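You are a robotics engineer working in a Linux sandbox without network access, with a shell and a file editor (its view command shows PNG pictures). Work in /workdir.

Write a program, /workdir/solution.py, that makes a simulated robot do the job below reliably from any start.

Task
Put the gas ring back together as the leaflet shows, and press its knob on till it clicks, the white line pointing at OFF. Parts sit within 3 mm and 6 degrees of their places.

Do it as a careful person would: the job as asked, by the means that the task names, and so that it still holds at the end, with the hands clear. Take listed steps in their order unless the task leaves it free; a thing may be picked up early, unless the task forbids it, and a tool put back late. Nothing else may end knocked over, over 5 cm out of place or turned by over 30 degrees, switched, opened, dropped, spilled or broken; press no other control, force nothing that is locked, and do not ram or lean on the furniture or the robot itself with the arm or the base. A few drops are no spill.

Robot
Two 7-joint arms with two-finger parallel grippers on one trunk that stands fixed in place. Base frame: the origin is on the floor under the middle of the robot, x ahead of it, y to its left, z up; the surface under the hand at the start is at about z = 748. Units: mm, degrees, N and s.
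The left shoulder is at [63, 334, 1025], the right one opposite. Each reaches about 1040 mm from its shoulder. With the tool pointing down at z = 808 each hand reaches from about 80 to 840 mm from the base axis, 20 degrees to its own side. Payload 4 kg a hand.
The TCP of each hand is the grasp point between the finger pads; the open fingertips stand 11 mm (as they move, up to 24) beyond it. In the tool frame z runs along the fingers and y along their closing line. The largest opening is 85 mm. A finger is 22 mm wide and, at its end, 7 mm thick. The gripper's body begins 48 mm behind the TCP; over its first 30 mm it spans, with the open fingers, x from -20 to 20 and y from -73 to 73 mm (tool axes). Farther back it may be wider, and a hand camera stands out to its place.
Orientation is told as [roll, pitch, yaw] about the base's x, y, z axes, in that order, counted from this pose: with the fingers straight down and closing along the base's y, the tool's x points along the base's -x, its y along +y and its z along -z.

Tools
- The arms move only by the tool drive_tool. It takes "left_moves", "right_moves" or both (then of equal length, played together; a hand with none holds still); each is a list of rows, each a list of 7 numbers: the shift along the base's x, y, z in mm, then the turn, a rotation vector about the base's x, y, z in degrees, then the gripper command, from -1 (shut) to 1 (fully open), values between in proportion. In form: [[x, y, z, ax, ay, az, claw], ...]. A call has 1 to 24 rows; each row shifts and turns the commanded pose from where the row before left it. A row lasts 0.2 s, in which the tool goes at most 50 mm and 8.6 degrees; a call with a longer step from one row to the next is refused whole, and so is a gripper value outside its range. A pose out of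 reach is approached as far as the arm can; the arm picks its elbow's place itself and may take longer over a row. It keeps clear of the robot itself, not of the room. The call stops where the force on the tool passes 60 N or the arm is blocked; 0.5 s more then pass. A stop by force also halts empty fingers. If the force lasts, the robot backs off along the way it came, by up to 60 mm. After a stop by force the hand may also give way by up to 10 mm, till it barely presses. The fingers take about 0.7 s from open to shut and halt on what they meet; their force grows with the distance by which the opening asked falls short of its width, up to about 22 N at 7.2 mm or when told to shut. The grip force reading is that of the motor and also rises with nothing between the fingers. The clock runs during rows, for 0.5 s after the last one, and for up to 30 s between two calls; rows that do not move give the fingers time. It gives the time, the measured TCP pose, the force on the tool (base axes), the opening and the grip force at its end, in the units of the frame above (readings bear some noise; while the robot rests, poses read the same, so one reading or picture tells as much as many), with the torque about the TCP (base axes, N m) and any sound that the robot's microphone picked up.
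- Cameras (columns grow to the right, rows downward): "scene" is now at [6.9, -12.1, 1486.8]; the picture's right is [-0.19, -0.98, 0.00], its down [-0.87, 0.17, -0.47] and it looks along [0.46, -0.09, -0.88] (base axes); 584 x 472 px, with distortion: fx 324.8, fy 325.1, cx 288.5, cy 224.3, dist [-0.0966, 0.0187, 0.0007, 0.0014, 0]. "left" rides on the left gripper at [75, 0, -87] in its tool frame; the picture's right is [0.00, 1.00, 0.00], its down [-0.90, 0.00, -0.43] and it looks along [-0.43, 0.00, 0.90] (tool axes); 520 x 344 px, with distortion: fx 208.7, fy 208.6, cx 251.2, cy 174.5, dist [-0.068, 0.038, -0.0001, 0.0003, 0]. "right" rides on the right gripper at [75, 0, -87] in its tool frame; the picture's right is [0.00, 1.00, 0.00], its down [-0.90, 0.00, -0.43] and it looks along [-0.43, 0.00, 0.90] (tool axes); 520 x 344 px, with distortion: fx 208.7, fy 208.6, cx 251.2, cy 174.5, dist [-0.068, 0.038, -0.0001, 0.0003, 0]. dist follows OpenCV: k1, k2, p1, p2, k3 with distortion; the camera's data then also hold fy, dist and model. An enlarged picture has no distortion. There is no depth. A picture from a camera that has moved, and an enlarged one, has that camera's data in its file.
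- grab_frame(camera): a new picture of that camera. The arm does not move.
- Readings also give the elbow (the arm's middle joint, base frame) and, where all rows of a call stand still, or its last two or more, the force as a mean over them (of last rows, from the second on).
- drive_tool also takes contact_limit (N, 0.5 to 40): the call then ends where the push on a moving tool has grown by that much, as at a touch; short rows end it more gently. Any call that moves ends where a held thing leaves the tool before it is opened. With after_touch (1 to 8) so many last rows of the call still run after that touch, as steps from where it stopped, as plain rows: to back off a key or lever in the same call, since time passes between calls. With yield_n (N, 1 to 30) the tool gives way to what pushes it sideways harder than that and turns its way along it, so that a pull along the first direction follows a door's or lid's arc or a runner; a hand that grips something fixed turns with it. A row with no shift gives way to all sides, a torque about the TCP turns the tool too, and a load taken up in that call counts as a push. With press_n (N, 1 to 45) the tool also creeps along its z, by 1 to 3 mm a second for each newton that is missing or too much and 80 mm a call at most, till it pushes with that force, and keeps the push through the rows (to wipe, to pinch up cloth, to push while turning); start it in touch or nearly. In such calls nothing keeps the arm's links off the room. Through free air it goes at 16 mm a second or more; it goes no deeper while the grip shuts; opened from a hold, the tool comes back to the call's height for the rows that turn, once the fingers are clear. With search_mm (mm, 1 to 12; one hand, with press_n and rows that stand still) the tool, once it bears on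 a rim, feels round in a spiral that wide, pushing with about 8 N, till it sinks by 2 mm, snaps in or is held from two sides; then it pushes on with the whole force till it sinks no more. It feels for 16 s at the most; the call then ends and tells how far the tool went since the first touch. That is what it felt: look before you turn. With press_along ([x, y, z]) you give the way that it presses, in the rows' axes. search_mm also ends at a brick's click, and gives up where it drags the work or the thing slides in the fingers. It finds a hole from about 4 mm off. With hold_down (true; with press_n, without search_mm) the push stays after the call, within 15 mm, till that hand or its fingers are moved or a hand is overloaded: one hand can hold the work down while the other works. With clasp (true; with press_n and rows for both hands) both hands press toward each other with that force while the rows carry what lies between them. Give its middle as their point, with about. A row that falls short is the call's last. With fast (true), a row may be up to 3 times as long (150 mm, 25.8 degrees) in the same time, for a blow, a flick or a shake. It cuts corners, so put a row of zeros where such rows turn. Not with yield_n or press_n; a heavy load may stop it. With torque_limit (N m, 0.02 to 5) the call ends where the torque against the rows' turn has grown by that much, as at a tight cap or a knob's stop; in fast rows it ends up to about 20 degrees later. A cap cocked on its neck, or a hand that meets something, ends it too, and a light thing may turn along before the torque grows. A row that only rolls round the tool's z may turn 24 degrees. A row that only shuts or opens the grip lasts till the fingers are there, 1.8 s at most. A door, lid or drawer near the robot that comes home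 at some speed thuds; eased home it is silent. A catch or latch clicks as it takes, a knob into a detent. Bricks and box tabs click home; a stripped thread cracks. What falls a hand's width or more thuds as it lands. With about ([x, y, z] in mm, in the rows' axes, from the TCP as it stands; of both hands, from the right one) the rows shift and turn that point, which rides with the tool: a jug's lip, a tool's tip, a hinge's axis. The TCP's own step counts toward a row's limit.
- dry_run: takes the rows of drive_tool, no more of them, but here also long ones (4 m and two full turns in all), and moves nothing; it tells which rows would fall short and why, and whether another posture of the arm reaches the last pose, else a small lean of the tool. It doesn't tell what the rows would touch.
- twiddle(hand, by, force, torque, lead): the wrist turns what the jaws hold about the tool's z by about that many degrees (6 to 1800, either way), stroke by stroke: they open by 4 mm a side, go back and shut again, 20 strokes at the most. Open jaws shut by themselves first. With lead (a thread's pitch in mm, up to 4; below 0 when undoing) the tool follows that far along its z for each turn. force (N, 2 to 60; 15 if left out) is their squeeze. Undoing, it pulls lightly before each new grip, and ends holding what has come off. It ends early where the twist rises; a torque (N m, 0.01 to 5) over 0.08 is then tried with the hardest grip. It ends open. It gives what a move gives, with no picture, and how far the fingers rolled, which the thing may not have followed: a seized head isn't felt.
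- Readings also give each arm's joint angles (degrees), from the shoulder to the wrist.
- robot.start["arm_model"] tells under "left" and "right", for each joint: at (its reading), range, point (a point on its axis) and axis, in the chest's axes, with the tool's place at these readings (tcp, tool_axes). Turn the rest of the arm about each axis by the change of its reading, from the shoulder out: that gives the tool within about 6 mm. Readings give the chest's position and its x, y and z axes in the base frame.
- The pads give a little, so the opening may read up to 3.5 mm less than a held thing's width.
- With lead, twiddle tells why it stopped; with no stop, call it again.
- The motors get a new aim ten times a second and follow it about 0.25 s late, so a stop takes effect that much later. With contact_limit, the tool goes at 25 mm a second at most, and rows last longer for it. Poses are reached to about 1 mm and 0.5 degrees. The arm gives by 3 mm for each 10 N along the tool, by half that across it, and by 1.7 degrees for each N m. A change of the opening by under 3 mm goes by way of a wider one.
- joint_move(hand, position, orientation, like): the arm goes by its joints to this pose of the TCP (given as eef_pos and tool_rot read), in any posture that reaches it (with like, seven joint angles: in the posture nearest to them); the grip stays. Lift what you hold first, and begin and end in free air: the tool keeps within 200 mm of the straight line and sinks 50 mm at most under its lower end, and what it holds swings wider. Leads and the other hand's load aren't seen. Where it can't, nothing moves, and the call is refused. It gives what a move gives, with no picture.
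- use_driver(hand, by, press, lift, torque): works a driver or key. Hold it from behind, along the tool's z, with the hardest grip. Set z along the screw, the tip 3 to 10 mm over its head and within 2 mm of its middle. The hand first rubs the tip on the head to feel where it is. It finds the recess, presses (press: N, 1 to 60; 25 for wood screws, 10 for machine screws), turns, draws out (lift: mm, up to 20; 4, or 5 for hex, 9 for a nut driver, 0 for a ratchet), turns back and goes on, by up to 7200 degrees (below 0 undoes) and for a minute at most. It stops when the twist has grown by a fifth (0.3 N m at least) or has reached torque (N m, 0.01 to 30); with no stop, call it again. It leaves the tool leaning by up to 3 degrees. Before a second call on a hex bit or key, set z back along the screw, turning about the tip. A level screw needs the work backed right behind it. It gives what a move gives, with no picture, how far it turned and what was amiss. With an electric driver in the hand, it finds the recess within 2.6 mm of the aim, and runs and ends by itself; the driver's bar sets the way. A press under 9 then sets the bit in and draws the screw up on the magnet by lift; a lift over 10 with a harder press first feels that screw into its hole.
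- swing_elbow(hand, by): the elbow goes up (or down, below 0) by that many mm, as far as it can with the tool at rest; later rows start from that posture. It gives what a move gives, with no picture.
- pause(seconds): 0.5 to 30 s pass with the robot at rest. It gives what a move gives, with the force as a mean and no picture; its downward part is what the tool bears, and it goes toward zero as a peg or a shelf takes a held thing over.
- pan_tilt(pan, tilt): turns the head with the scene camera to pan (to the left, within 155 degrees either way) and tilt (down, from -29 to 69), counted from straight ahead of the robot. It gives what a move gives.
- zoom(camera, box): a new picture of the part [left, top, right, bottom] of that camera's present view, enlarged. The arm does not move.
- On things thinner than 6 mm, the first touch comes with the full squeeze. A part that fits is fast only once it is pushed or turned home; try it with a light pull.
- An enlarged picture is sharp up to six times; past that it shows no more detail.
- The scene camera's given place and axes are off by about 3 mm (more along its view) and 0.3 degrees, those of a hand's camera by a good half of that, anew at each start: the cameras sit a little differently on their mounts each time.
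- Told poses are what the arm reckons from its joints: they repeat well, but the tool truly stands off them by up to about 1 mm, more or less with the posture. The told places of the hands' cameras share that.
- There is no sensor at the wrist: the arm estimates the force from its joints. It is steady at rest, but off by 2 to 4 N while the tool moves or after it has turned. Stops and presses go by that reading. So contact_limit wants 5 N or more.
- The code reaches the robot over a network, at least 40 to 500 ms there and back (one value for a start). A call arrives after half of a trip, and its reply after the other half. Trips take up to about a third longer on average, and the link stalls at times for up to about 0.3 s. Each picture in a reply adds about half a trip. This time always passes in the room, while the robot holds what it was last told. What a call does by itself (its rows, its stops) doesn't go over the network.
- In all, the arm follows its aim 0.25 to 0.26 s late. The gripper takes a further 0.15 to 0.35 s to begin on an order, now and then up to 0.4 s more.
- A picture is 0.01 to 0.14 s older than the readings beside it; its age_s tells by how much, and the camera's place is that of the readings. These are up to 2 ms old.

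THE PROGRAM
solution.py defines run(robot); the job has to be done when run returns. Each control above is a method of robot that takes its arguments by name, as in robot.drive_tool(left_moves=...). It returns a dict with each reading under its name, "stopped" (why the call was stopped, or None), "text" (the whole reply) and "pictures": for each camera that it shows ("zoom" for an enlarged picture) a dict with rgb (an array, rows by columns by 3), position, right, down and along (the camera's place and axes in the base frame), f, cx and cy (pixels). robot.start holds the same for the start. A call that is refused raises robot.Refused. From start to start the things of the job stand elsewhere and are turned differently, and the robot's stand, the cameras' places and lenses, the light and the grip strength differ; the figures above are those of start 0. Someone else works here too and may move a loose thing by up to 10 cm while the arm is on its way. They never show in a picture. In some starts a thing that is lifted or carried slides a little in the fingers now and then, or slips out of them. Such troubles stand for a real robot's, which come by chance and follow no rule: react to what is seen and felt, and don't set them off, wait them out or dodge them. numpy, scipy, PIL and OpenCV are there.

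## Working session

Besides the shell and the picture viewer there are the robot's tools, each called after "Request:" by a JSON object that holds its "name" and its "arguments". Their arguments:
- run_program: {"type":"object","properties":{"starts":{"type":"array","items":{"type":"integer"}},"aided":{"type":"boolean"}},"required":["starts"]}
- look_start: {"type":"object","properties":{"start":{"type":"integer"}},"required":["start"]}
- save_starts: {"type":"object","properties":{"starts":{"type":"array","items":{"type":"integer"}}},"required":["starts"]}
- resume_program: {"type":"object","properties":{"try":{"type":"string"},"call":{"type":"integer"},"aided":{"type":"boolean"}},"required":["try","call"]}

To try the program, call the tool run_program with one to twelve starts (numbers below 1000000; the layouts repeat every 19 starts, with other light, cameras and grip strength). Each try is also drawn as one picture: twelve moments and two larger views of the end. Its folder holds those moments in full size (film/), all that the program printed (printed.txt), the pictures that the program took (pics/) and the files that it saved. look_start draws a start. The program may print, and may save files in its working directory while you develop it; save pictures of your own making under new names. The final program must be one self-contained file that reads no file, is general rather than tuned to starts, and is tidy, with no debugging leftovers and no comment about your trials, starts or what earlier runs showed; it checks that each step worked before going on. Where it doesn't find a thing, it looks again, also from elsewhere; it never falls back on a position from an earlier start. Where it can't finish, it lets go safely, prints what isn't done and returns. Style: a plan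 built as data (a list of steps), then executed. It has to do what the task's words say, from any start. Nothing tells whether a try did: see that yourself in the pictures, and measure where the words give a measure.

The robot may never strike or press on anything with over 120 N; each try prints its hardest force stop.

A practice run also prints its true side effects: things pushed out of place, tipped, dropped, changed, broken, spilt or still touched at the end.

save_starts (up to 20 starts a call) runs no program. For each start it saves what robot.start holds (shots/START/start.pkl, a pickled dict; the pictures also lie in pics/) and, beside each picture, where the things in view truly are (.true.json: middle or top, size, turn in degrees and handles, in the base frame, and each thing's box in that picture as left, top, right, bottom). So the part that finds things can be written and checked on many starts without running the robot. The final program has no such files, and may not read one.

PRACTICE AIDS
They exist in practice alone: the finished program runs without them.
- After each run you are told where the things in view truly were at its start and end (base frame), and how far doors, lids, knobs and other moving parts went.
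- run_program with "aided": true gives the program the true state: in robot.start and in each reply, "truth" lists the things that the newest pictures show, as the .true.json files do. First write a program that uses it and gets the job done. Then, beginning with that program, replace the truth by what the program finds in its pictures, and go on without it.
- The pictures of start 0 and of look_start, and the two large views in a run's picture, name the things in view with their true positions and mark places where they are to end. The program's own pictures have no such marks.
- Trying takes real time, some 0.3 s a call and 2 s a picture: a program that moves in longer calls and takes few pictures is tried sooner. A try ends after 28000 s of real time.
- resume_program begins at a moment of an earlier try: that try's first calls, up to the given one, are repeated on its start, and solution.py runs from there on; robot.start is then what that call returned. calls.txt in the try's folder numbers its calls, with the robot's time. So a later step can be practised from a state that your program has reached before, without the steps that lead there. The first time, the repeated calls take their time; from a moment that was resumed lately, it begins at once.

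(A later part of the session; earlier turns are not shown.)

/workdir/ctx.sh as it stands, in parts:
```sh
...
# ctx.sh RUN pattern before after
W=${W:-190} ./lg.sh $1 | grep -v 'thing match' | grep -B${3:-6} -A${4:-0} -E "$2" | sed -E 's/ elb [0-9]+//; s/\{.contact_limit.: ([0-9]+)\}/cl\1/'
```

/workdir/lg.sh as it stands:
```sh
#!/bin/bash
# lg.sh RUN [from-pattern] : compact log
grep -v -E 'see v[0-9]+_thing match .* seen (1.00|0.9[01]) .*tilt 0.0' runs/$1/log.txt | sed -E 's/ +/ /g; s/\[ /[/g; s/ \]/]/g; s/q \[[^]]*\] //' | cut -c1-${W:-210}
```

View /tmp/m.jpg

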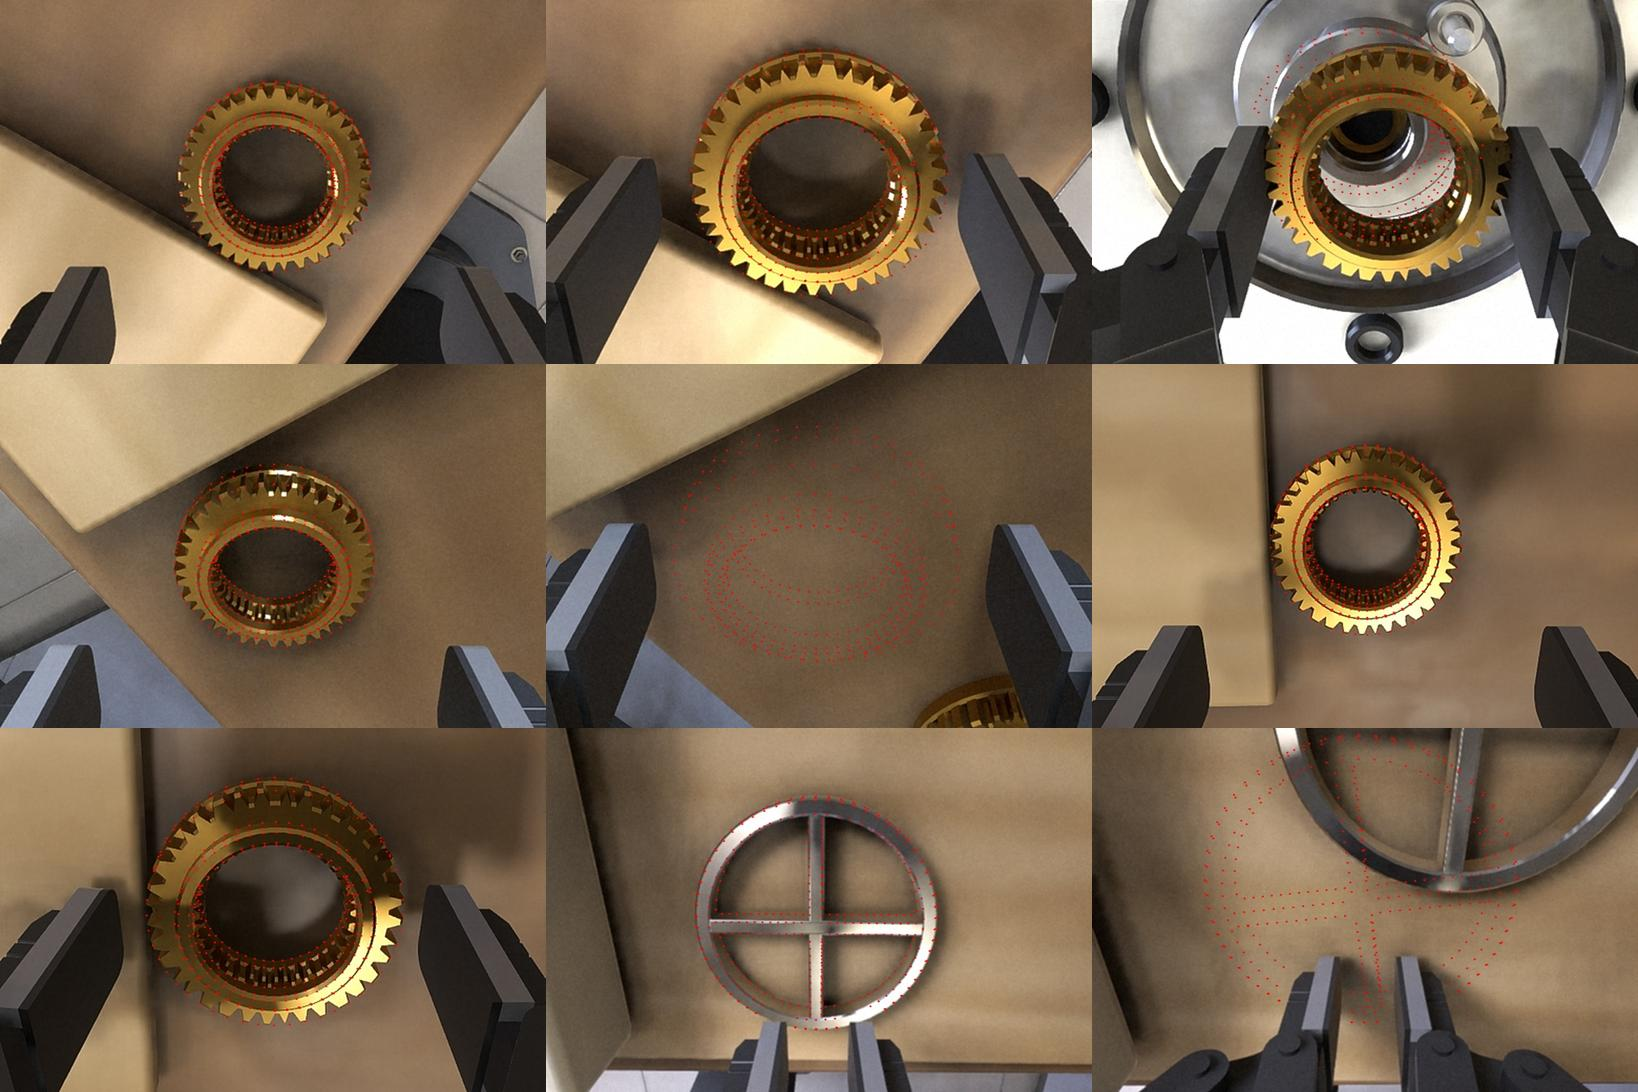

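```bash
cd /workdir && W=200 ./lg.sh 010_start3 | awk '/MOVE knob/{n++} n==1' | sed -E 's/ elb [0-9]+//; s/\{.contact_limit.: ([0-9]+)\}/cl\1/' | sed -n '8,40p'; W=200 ./lg.sh 010_start3 | awk '/MOVE knob/{n++} n==3' | sed -E 's/ elb [0-9]+//; s/\{.contact_limit.: ([0-9]+)\}/cl\1/' | grep -E 'cl[0-9]|misfit|heard' | tail -12; grep -h -E "heard.*snap" runs/010_*/log.txt | sed -E 's/ +/ /g; s/q \[[^]]*\]//' | cut -c1-200
```

```text
[464.0] l 3 at [412.52 397.9 819.4] err [0.02 0.59 0.11] [-0.19 -0.07 -0.04] F [-0.7, -2.0, -0.4] w 10.7 tw 64 
[468.8] l 19 at [411.42 74.3 907.7] err [0.32 0.49 -0.2] [-0.11 -0.07 0.26] F [-2.0, -2.1, -1.8] w 10.7 tw 35 
[468.8] see v144_follow_knob match 0.85 seen 0.55 [411.49 73.86 869.22] yaw -0.7 tilt 0.9 d [0.7 0.1 1.41] [-0.28 0.8 -0.44]
[468.8] see v145_thing match 0.60 seen 0.33 [557.9 71.76 820.02] yaw -0.5 tilt 0.3 d [0.28 -0.18 0.09] [0.14 -0.26 0.04]
[468.8] misfit gauge place knob [1.33 47.76 1.12 0.22]
[471.8] l 3 at [409.62 73.04 878.78] err [-0.36 -0.02 -0.18] [0.06 0.1 -0.2] F [-0.4, -1.3, -0.2] w 10.7 tw 36 
[471.8] see v146_follow_knob match 0.86 seen 0.48 [410.79 72.73 840.22] yaw -0.9 tilt 0.4 d [0.52 -0.35 -0.05] [-0.01 -0.2 -0.2]
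[471.8] see v147_thing match 0.62 seen 0.27 [557.94 71.82 820.24] yaw -0.5 tilt 0.3 d [0.04 0.06 0.22] [0.05 -0.03 -0.]
[471.8] misfit gauge line_up knob [0.37 18.63 0.06 0.4]
[475.9] l 10 cl8 at [410.49 72.58 863.65] err [0.31 -0.49 -0.71] [0.05 -0.06 0.12] F [0.7, 1.1, -1.1] w 10.7 tw 37 
[479.0] l 13 cl20 at [411.09 72.98 862.35] err [0.91 -0.09 12.99] [-0.05 0.65 0.12] F [1.6, 1.1, 2.5] w 10.7 tw 36 {'heard': 'snap'} stopped in row 11 (left hand): the force 
[479.0] see v148_follow_knob match 0.81 seen 0.57 [411.16 72.99 824.09] yaw -1.0 tilt 0.7 d [-0.04 -0.01 0.52] [-0.38 0.24 -0.65]
[479.0] see v149_thing match 0.59 seen 0.27 [557.93 71.76 820.45] yaw -0.5 tilt 0.2 d [-0. -0.06 0.21] [-0.03 0.07 -0.03]
[479.0] misfit gauge place knob [0.46 2.12 0.91 0.51]
[482.3] l 5 at [410.47 72.87 881.12] err [0.23 -0.12 0.89] [-0.06 -0.34 0.09] F [0.4, 1.8, 1.4] w 10.7 tw 37 {'heard': 'pop'} 
[482.3] see v150_follow_knob match 0.86 seen 0.48 [410.85 72.9 841.3] yaw -0.7 tilt 0.6 d [-0.53 0.14 -1.33] [0.37 -0.21 0.29]
[482.3] see v151_thing match 0.62 seen 0.28 [558.03 71.77 820.23] yaw -0.5 tilt 0.3 d [0.1 0.01 -0.22] [0.04 -0.03 0.06]
[482.3] misfit gauge place knob [0.1 19.64 0.36 0.22]
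[484.8] l 1 at [410. 73.06 879.33] err [-0.47 0.15 -0.63] [-0.08 -0.34 -0.17] F [-1.1, 0.3, 0.7] w 10.7 tw 37 
[484.8] see v152_follow_knob match 0.86 seen 0.48 [410.57 72.81 840.24] yaw -0.7 tilt 0.5 d [-0.02 -0.29 0.2] [0.02 0.11 -0.05]
[484.8] see v153_thing match 0.61 seen 0.28 [557.87 71.62 820.19] yaw -0.5 tilt 0.4 d [-0.16 -0.15 -0.03] [0.05 -0.03 -0.02]
[484.8] misfit gauge line_up knob [0.02 18.68 0.23 0.2]
[489.3] l 11 cl8 at [410.23 72.39 864.76] err [0.03 -0.4 0.06] [-0.14 -0.19 -0.16] F [1.0, 1.1, 0.1] w 10.7 tw 37 
[492.5] l 13 cl20 at [410.73 72.89 862.36] err [0.53 0.1 12.66] [-0.13 0.61 -0.26] F [0.0, -0.3, -0.2] w 10.7 tw 36 {'heard': 'snap'} stopped in row 11 (left hand): the force
[492.5] see v154_follow_knob match 0.81 seen 0.58 [411.45 72.99 824.18] yaw -0.6 tilt 1.0 d [0.67 0.08 0.97] [-0.3 0.59 0.17]
[492.5] see v155_thing match 0.58 seen 0.26 [558.12 71.78 820.26] yaw -0.5 tilt 0.3 d [0.25 0.16 0.07] [-0.01 0.03 -0.02]
[492.5] misfit gauge place knob [0.56 2.48 1.25 0.07]
[495.8] l 5 at [410.04 72.28 879.95] err [-0.16 -0.45 0.07] [-0.11 0.14 -0.23] F [-0.9, 1.2, -3.1] w 10.7 tw 37 {'heard': 'pop'} 
[495.8] see v156_follow_knob match 0.84 seen 0.48 [410.13 72.67 840.26] yaw -0.5 tilt 0.2 d [-0.65 0.52 -1.53] [0.37 -0.49 0.12]
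[495.8] see v157_thing match 0.61 seen 0.28 [557.94 71.68 820.17] yaw -0.5 tilt 0.3 d [-0.18 -0.1 -0.09] [0.02 0.01 -0.01]
[495.8] misfit gauge place knob [0.6 18.64 0.25 0.03]
[498.3] l 1 at [409.69 72.64 879.5] err [-0.59 -0.32 -0.48] [-0.04 0.33 0.02] F [-1.7, 0.4, -2.2] w 10.7 tw 37 
[498.3] see v158_follow_knob match 0.83 seen 0.48 [410.1 72.65 840.12] yaw -0.4 tilt 0.3 d [0.18 -0.03 -0.03] [0.01 -0.26 0.07]
[669.1] l 9 cl10 at [411.71 384.88 797.78] err [0.02 -0.01 0.32] [-0.08 -0.19 0.02] F [-1.3, -1.0, -1.3] w 25.5 tw 93 
[677.8] misfit gauge place knob [3.45 47.69 1.95 0.27]
[680.6] misfit gauge line_up knob [0.22 19.25 0.72 0.09]
[685.0] l 11 cl8 at [393.84 72.7 865.27] err [0.02 -0.92 0.09] [0.27 0.33 -0.06] F [-1.4, 0.8, 1.2] w 10.7 tw 54 
[688.2] l 13 cl20 at [393.94 72.9 862.77] err [0.12 -0.72 12.59] [0.27 0.03 0.04] F [2.2, 0.4, 0.1] w 10.7 tw 55 {'heard': 'snap'} stopped in row 11 (left hand): the force on
[688.2] misfit gauge place knob [0.43 1.89 1.48 0.9]
[694.0] misfit check carry_out knob [0.36 0.7 0.75 0.38]
[ 273.9] r 13 {'contact_limit': 20} at [ 278.42 -123.1 863.57] err [ 0.18 0.16 11.87] [0.21 0.01 0.21] F [-0.3, -0.1, 0.1] w 10.9  tw -42 elb 1429 {'heard': 'snap'} stopped in row 10 (right hand): the
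[ 261.7] l 13 {'contact_limit': 20} at [382.3 7.79 862.71] err [ 0.88 0.56 12.8 ] [-0.26 0.42 -0.02] F [0.7, -0.5, -0.7] w 10.9  tw 46 elb 1382 {'heard': 'snap'} stopped in row 12 (left hand): the for
[ 312.5] l 13 {'contact_limit': 20} at [378.29 6.71 863.11] err [ 0.38 0.11 12.53] [ 0.12 -0.05 0.18] F [0.6, 0.3, -0.4] w 10.7  tw 45 elb 1377 {'heard': 'snap'} stopped in row 12 (left hand): the for
[ 763.6] l 13 {'contact_limit': 20} at [259.73 72.31 863.13] err [ 1.03 0.48 14.23] [-0.21 0.75 0.14] F [1.3, 0.1, 1.4] w 10.7  tw 62 elb 1427 {'heard': 'snap'} stopped in row 9 (left hand): the force
[ 781.6] l 13 {'contact_limit': 20} at [259.64 72.04 862.93] err [ 0.91 0.16 13.5 ] [-0.09 0.57 -0.26] F [1.4, 0.3, 1.0] w 10.7  tw 62 elb 1427 {'heard': 'snap'} stopped in row 9 (left hand): the forc
[ 794.5] l 13 {'contact_limit': 20} at [259.23 71.95 862.77] err [ 0.83 0.28 14.11] [-0.21 0.74 0.22] F [2.6, 1.2, 1.2] w 10.7  tw 63 elb 1427 {'heard': 'snap'} stopped in row 8 (left hand): the force
[ 277.5] l 13 {'contact_limit': 20} at [388.39 139. 863.27] err [-0.14 0.09 12.18] [-0.16 0.1 -0.02] F [-0.4, 1.3, 2.0] w 10.8  tw 27 elb 1391 {'heard': 'snap'} stopped in row 11 (left hand): the forc
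[ 479.0] l 13 {'contact_limit': 20} at [411.09 72.98 862.35] err [ 0.91 -0.09 12.99] [-0.05 0.65 0.12] F [1.6, 1.1, 2.5] w 10.7  tw 36 elb 1388 {'heard': 'snap'} stopped in row 11 (left hand): the for
[ 492.5] l 13 {'contact_limit': 20} at [410.73 72.89 862.36] err [ 0.53 0.1 12.66] [-0.13 0.61 -0.26] F [0.0, -0.3, -0.2] w 10.7  tw 36 elb 1389 {'heard': 'snap'} stopped in row 11 (left hand): the fo
[ 512.3] l 13 {'contact_limit': 20} at [410.29 72.46 862.12] err [ 0.67 -0.08 12.96] [-0.09 0.65 0.33] F [0.6, 0.4, 0.8] w 10.7  tw 38 elb 1390 {'heard': 'snap'} stopped in row 11 (left hand): the for
[ 525.7] l 13 {'contact_limit': 20} at [410.56 72.85 862.41] err [ 0.49 0.08 12.83] [-0.15 0.53 -0.14] F [-0.1, -1.5, 1.9] w 10.7  tw 37 elb 1390 {'heard': 'snap'} stopped in row 12 (left hand): the f
[ 589.1] l 13 {'contact_limit': 20} at [410.78 72.97 862.08] err [ 0.71 0.25 13.43] [-0.19 0.64 0.27] F [0.3, 1.6, 1.1] w 10.7  tw 37 elb 1372 {'heard': 'snap'} stopped in row 10 (left hand): the forc
[ 602.1] l 13 {'contact_limit': 20} at [410.75 72.97 861.92] err [ 0.46 0.36 12.8 ] [-0.12 0.72 0.02] F [0.7, -1.3, 1.1] w 10.7  tw 37 elb 1373 {'heard': 'snap'} stopped in row 10 (left hand): the for
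[ 615.0] l 13 {'contact_limit': 20} at [410.48 72.93 861.74] err [ 0.54 0.01 12.92] [0. 0.37 0.26] F [2.7, 0.4, 2.1] w 10.7  tw 37 elb 1375 {'heard': 'snap'} stopped in row 10 (left hand): the force o
[ 628.3] l 13 {'contact_limit': 20} at [410.66 72.47 861.57] err [ 0.95 -0.19 12.81] [-0.11 0.64 0.13] F [0.4, 1.3, 0.1] w 10.7  tw 37 elb 1376 {'heard': 'snap'} stopped in row 11 (left hand): the for
[ 688.2] l 13 {'contact_limit': 20} at [393.94 72.9 862.77] err [ 0.12 -0.72 12.59] [0.27 0.03 0.04] F [2.2, 0.4, 0.1] w 10.7  tw 55 elb 1403 {'heard': 'snap'} stopped in row 11 (left hand): the force
[ 262.1] l 13 {'contact_limit': 20} at [633.06 -48.35 862.7 ] err [-0.42 -0.16 12.74] [ 0.05 -0.63 0.1 ] F [-5.9, 5.9, 14.9] w 10.6  tw -147 elb 1256 {'heard': 'snap'} 
[ 420.5] l 13 {'contact_limit': 20} at [362.19 122.56 865.78] err [-0.24 -0.05 12.23] [-0.14 0.25 -0.19] F [-2.9, -0.2, 2.5] w 10.8  tw 35 elb 1413 {'heard': 'snap'} stopped in row 12 (left hand): the
[ 348.3] l 13 {'contact_limit': 20} at [358.94 136.39 863.37] err [ 0.3 0.34 12.7 ] [-0.22 -0.01 -0.07] F [2.0, 1.2, -0.2] w 10.8  tw 34 elb 1415 {'heard': 'snap'} stopped in row 11 (left hand): the f
[ 280.6] l 13 {'contact_limit': 20} at [483.22 1.24 864.86] err [ 0.89 0.12 13.35] [-0.15 0.25 0.09] F [0.0, -0.9, 2.5] w 10.8  tw 39 elb 1347 {'heard': 'snap'} stopped in row 13 (left hand): the forc
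[ 385.3] l 13 {'contact_limit': 20} at [495.72 41.4 863.79] err [ 0.92 0.26 12.49] [-0.13 0.06 -0.09] F [-0.4, -0.1, 1.0] w 10.8  tw 29 elb 1289 {'heard': 'snap'} stopped in row 13 (left hand): the fo
```

```bash
cd /workdir && f() { sed -E 's/ elb [0-9]+//; s/\{.contact_limit.: ([0-9]+)\}/cl\1/'; }; W=180 ./lg.sh 010_start12 | awk '/MOVE flame/{p=1} /MOVE burner cap/{p=0} p' | f | grep -v -E 'thing|locate_(pan|tri|burner|knob)' | head -42; echo ...; W=230 ./lg.sh 010_start12 | grep -B3 'out of reach' | f;  W=230 ./lg.sh 010_start12 | grep -B7 'not where' | f | head -9; echo; grep -B4 'out of reach' runs/010_start6/log.txt | cut -c1-250
```

```text
[133.0] MOVE flame crown left gripcost 1.5 w 58.1 pick [221.99 -309.63 781.34] 89 [-0. -5.] strain 1.1 crowd 0.0 place 135 [-15. -14.] strain 0.6 crowd 2.8 cpu 0.4
[139.9] l 17 at [217.36 -308.83 840.54] err [0.89 0.47 -0.55] [-0.07 0.08 0.04] F [-2.5, -0.4, 0.0] w 71.6 tw -12 
[139.9] see v039_locate_flame_crown match 0.52 seen 1.00 [227.16 -309.6 757.24] yaw -0.2 tilt 18.7 d [3.04 -0.92 -1.25] [-1.98 -0.54 -0.39]
[141.8] l 2 at [221.93 -308.57 815.09] err [0.65 -0.25 0.21] [0.1 0.15 -0.07] F [-2.5, -0.7, 0.9] w 71.6 tw -13 
[144.5] l 9 cl10 at [225.43 -309.97 779.49] err [0.61 -0.23 -0.6] [0.1 0.15 -0.07] F [0.6, -1.6, 0.5] w 71.6 tw -13 
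[144.5] see v040_follow_flame_crown match 0.56 seen 1.00 [227.08 -309.19 757.05] yaw 0.0 tilt 20.1 d [-0.08 0.41 -0.19] [1.65 0.78 0.43]
[147.3] l 1 at [225.06 -309.87 779.81] err [0.12 -0.08 -0.16] [-0.03 -0.18 -0.04] F [0.4, -0.7, -0.3] w 57.1 tw -13 
[148.7] l 3 at [225.46 -310.27 800.11] err [0.5 -0.47 0.17] [-0.02 -0.14 -0.03] F [0.2, -2.5, 0.3] w 57.1 tw -13 
[155.4] l 25 at [407.16 76.73 889.81] err [0.69 -0.6 -0.1] [0.07 0.05 0.12] F [1.7, -2.4, -0.6] w 57.1 tw -11 
[155.4] see v041_follow_flame_crown match 0.63 seen 0.92 [412.18 72.2 868.62] yaw 45.0 tilt 0.8 d [0.47 0.63 0.27] [1.17 0.06 0.]
[155.4] misfit gauge place flame crown [1.35 26.03 1.22 0.]
[157.7] l 2 at [406.54 77.78 877.3] err [0.52 0.31 0.39] [-0.03 -0.19 0.07] F [1.6, -1.7, -1.6] w 57.1 tw -12 
[157.7] see v043_follow_flame_crown match 0.65 seen 0.92 [411.6 72.43 855.71] yaw 45.0 tilt 0.6 d [0.02 -0.29 -0.28] [-0.05 -0.03 0.]
[157.7] misfit gauge line_up flame crown [0.51 13.48 0.35 0.]
[161.7] l 10 cl8 at [407.08 76.76 865.9] err [0.86 -0.71 3.11] [0.02 -0.1 -0.04] F [-2.2, 1.0, 2.9] w 57.1 tw -12 
[161.7] see v045_follow_flame_crown match 0.64 seen 0.86 [411.84 71.99 844.36] yaw 44.9 tilt 0.7 d [-0.16 0.28 -0.18] [-0.13 0.61 -0.01]
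[161.7] misfit gauge lower flame crown [0.82 2.52 0.71 0.]
[163.9] l 1 cl8 at [407.02 76.82 865.73] err [0.93 -0.76 3.45] [-0.27 0.16 -0.05] F [0.4, 0.0, 4.8] w 57.1 tw -12 
[163.9] see v047_follow_flame_crown match 0.65 seen 0.86 [412.05 71.8 844.38] yaw 44.9 tilt 0.5 d [-0.02 0.21 -0.11] [0.4 -0.09 0.]
[163.9] misfit gauge place flame crown [1.15 2.76 0.31 0.]
[166.4] l 3 at [406.47 77.93 872.64] err [0.2 0.5 -1.57] [0.13 0.21 -0.06] F [-0.9, 0.6, -1.7] w 57.1 tw -11 
[166.4] see v049_follow_flame_crown match 0.64 seen 0.92 [411.92 73.04 851.56] yaw 44.8 tilt 0.8 d [0.38 0.16 0.19] [0.66 -0.5 0.]
[166.4] misfit gauge place flame crown [1.02 9.53 1.04 0.]
[168.6] l 1 at [406.58 78.18 875.71] err [0.49 0.6 -0.55] [0.05 -0.14 0.37] F [-0.6, 0.1, -1.7] w 57.1 tw -12 
[168.6] see v051_follow_flame_crown match 0.63 seen 0.92 [411.6 73.07 854.73] yaw 45.3 tilt 0.9 d [-0.16 0.1 0.25] [-0.48 0.44 -0.01]
[168.6] misfit gauge line_up flame crown [0.74 12.43 0.7 0.]
[170.8] l 1 at [405.86 78.02 873.98] err [-0.14 0.4 -0.48] [-0.05 -0.1 0.3] F [0.4, -0.2, -0.8] w 57.1 tw -11 
[170.8] see v053_follow_flame_crown match 0.55 seen 0.91 [411.28 73.4 852.96] yaw 45.3 tilt 3.5 d [0.13 0.53 0.11] [2.7 -1.96 0.04]
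[170.8] misfit gauge line_up flame crown [0.94 10.52 3.39 0.]
[173.1] l 1 at [406.04 78.17 872.87] err [-0.18 0.26 -0.26] [0.12 -0.18 0.29] F [0.7, -0.6, -0.3] w 57.1 tw -13 
[173.1] see v055_follow_flame_crown match 0.59 seen 0.92 [410.62 71.62 851.51] yaw 45.2 tilt 3.9 d [-0.46 -1.15 -0.17] [-3.39 2.17 -0.04]
[173.1] misfit gauge line_up flame crown [0.69 9.38 3.84 0.]
[175.3] l 1 at [405.57 76.83 870.88] err [-0.35 -0.3 -1.] [0.18 0.13 -0.] F [1.0, 1.7, 0.5] w 57.1 tw -10 
[175.3] see v057_follow_flame_crown match 0.59 seen 0.92 [411.03 72.06 849.78] yaw 45.0 tilt 0.6 d [0.28 0.2 0.18] [-0.44 0.57 0.06]
[175.3] misfit gauge line_up flame crown [0.34 7.57 0.78 0.]
[178.8] l 6 cl8 at [405.66 76.93 866.17] err [-0.03 -0.41 3.45] [-0.43 0.1 -0.02] F [-1.5, 0.2, 1.1] w 57.1 tw -10 stopped in row 6 (left hand): the force
[178.8] see v059_follow_flame_crown match 0.63 seen 0.86 [410.85 71.51 844.96] yaw 44.9 tilt 0.6 d [-0.11 -0.27 0.08] [0.19 0.16 -0.]
[178.8] misfit gauge lower flame crown [0.97 2.98 0.29 0.]
[181.7] l 3 cl8 at [405.59 76.86 866.01] err [-0.22 -0.62 3.72] [-0.3 0.06 -0.14] F [-0.3, 1.1, 0.4] w 57.1 tw -10 stopped in row 3 (left hand): the force
[181.7] see v061_follow_flame_crown match 0.63 seen 0.86 [410.87 71.82 845.04] yaw 44.8 tilt 0.6 d [-0.08 0.17 0.12] [0.61 -0.15 0.01]
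[181.7] misfit gauge place flame crown [0.89 3.17 0.5 0.]
[184.3] l 3 at [405.59 76.98 877.18] err [-0.16 -0.27 0.32] [0.03 -0.49 -0.03] F [-1.0, -0.2, -1.3] w 57.1 tw -10 
...
[306.5] see v120_thing match 0.62 seen 0.44 [410.95 71.54 819.33] yaw -0.1 tilt 1.0 d [-0.26 -0.08 0.34] [0.24 0.14 0.06]
[306.5] misfit gauge place flame crown [0.84 2.33 4.45 0.]
[309.1] l 3 at [408.21 84.3 873.4] err [0.27 0.67 0.04] [-4.9 -1.38 -0.12] F [-0.9, 0.4, -0.8] w 58.0 tw -67 
[309.1] SETBACK the left hand did not get there: out of reach
[528.3] see v179_follow_knob match 0.88 seen 0.33 [262.85 73.17 868.87] yaw 0.9 tilt 0.6 d [-0.35 0.33 0.4] [0.35 -0.42 0.65]
[528.3] see v180_thing match 0.52 seen 0.11 [412.19 72.5 819.73] yaw 0.0 tilt 0.1 d [1.42 0.71 -0.2] [0.16 -0.12 0.12]
[528.3] misfit gauge place knob [2.28 47.26 0.48 0.84]
[531.0] l 3 at [259.91 73.97 880.19] err [-1.4 1.59 -0.15] [-0.26 0.15 -0.17] F [-2.2, -0.6, 3.8] w 10.7 tw -120 
[531.0] see v181_follow_knob match 0.83 seen 0.34 [263.55 73.41 840.88] yaw 0.7 tilt 0.4 d [0.07 -0.4 0.42] [0.1 0.29 0.86]
[531.0] see v182_thing match 0.56 seen 0.02 [413.86 70.75 818.8] yaw -0.7 tilt 0.2 d [1.67 -1.75 -0.93] [0. -0.01 -0.72]
[531.0] see v183_thing match 0.56 seen 0.02 [413.92 70.78 818.89] yaw -0.7 tilt 0.2 d [1.73 -1.72 -0.84] [0.01 -0.03 -0.7]
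[531.0] SETBACK the gas ring is not where it was
--

[ 104.2]   see v037_follow_burner_head match 0.74 seen 0.61 [505.19 136.24 836.07] yaw -119.5 tilt 3.3 d [-6.48 -1.25 -0.38] [ -1.25   3.93 -35.83]
[ 104.2]   see v038_thing match 0.62 seen 0.48 [504.86 136.8  821.58] yaw 0.0 tilt 1.3 d [-0.16  0.13 -0.35] [ 0.01 -0.55  0.05]
[ 104.2]   misfit gauge place burner head [ 0.85  6.28  4.6  29.58]
[ 107.0] r 7  at [511.43 137.25 890.06] err [6.36 0.34 0.72] [ 0.38 -1.61 -9.36] F [-0.3, 0.4, -2.4] w 55.2 q [44, 54, -6, 50, 6, 75, -36] tw -34 elb 1273  
[ 107.0] SETBACK the right hand did not get there: out of reach
```

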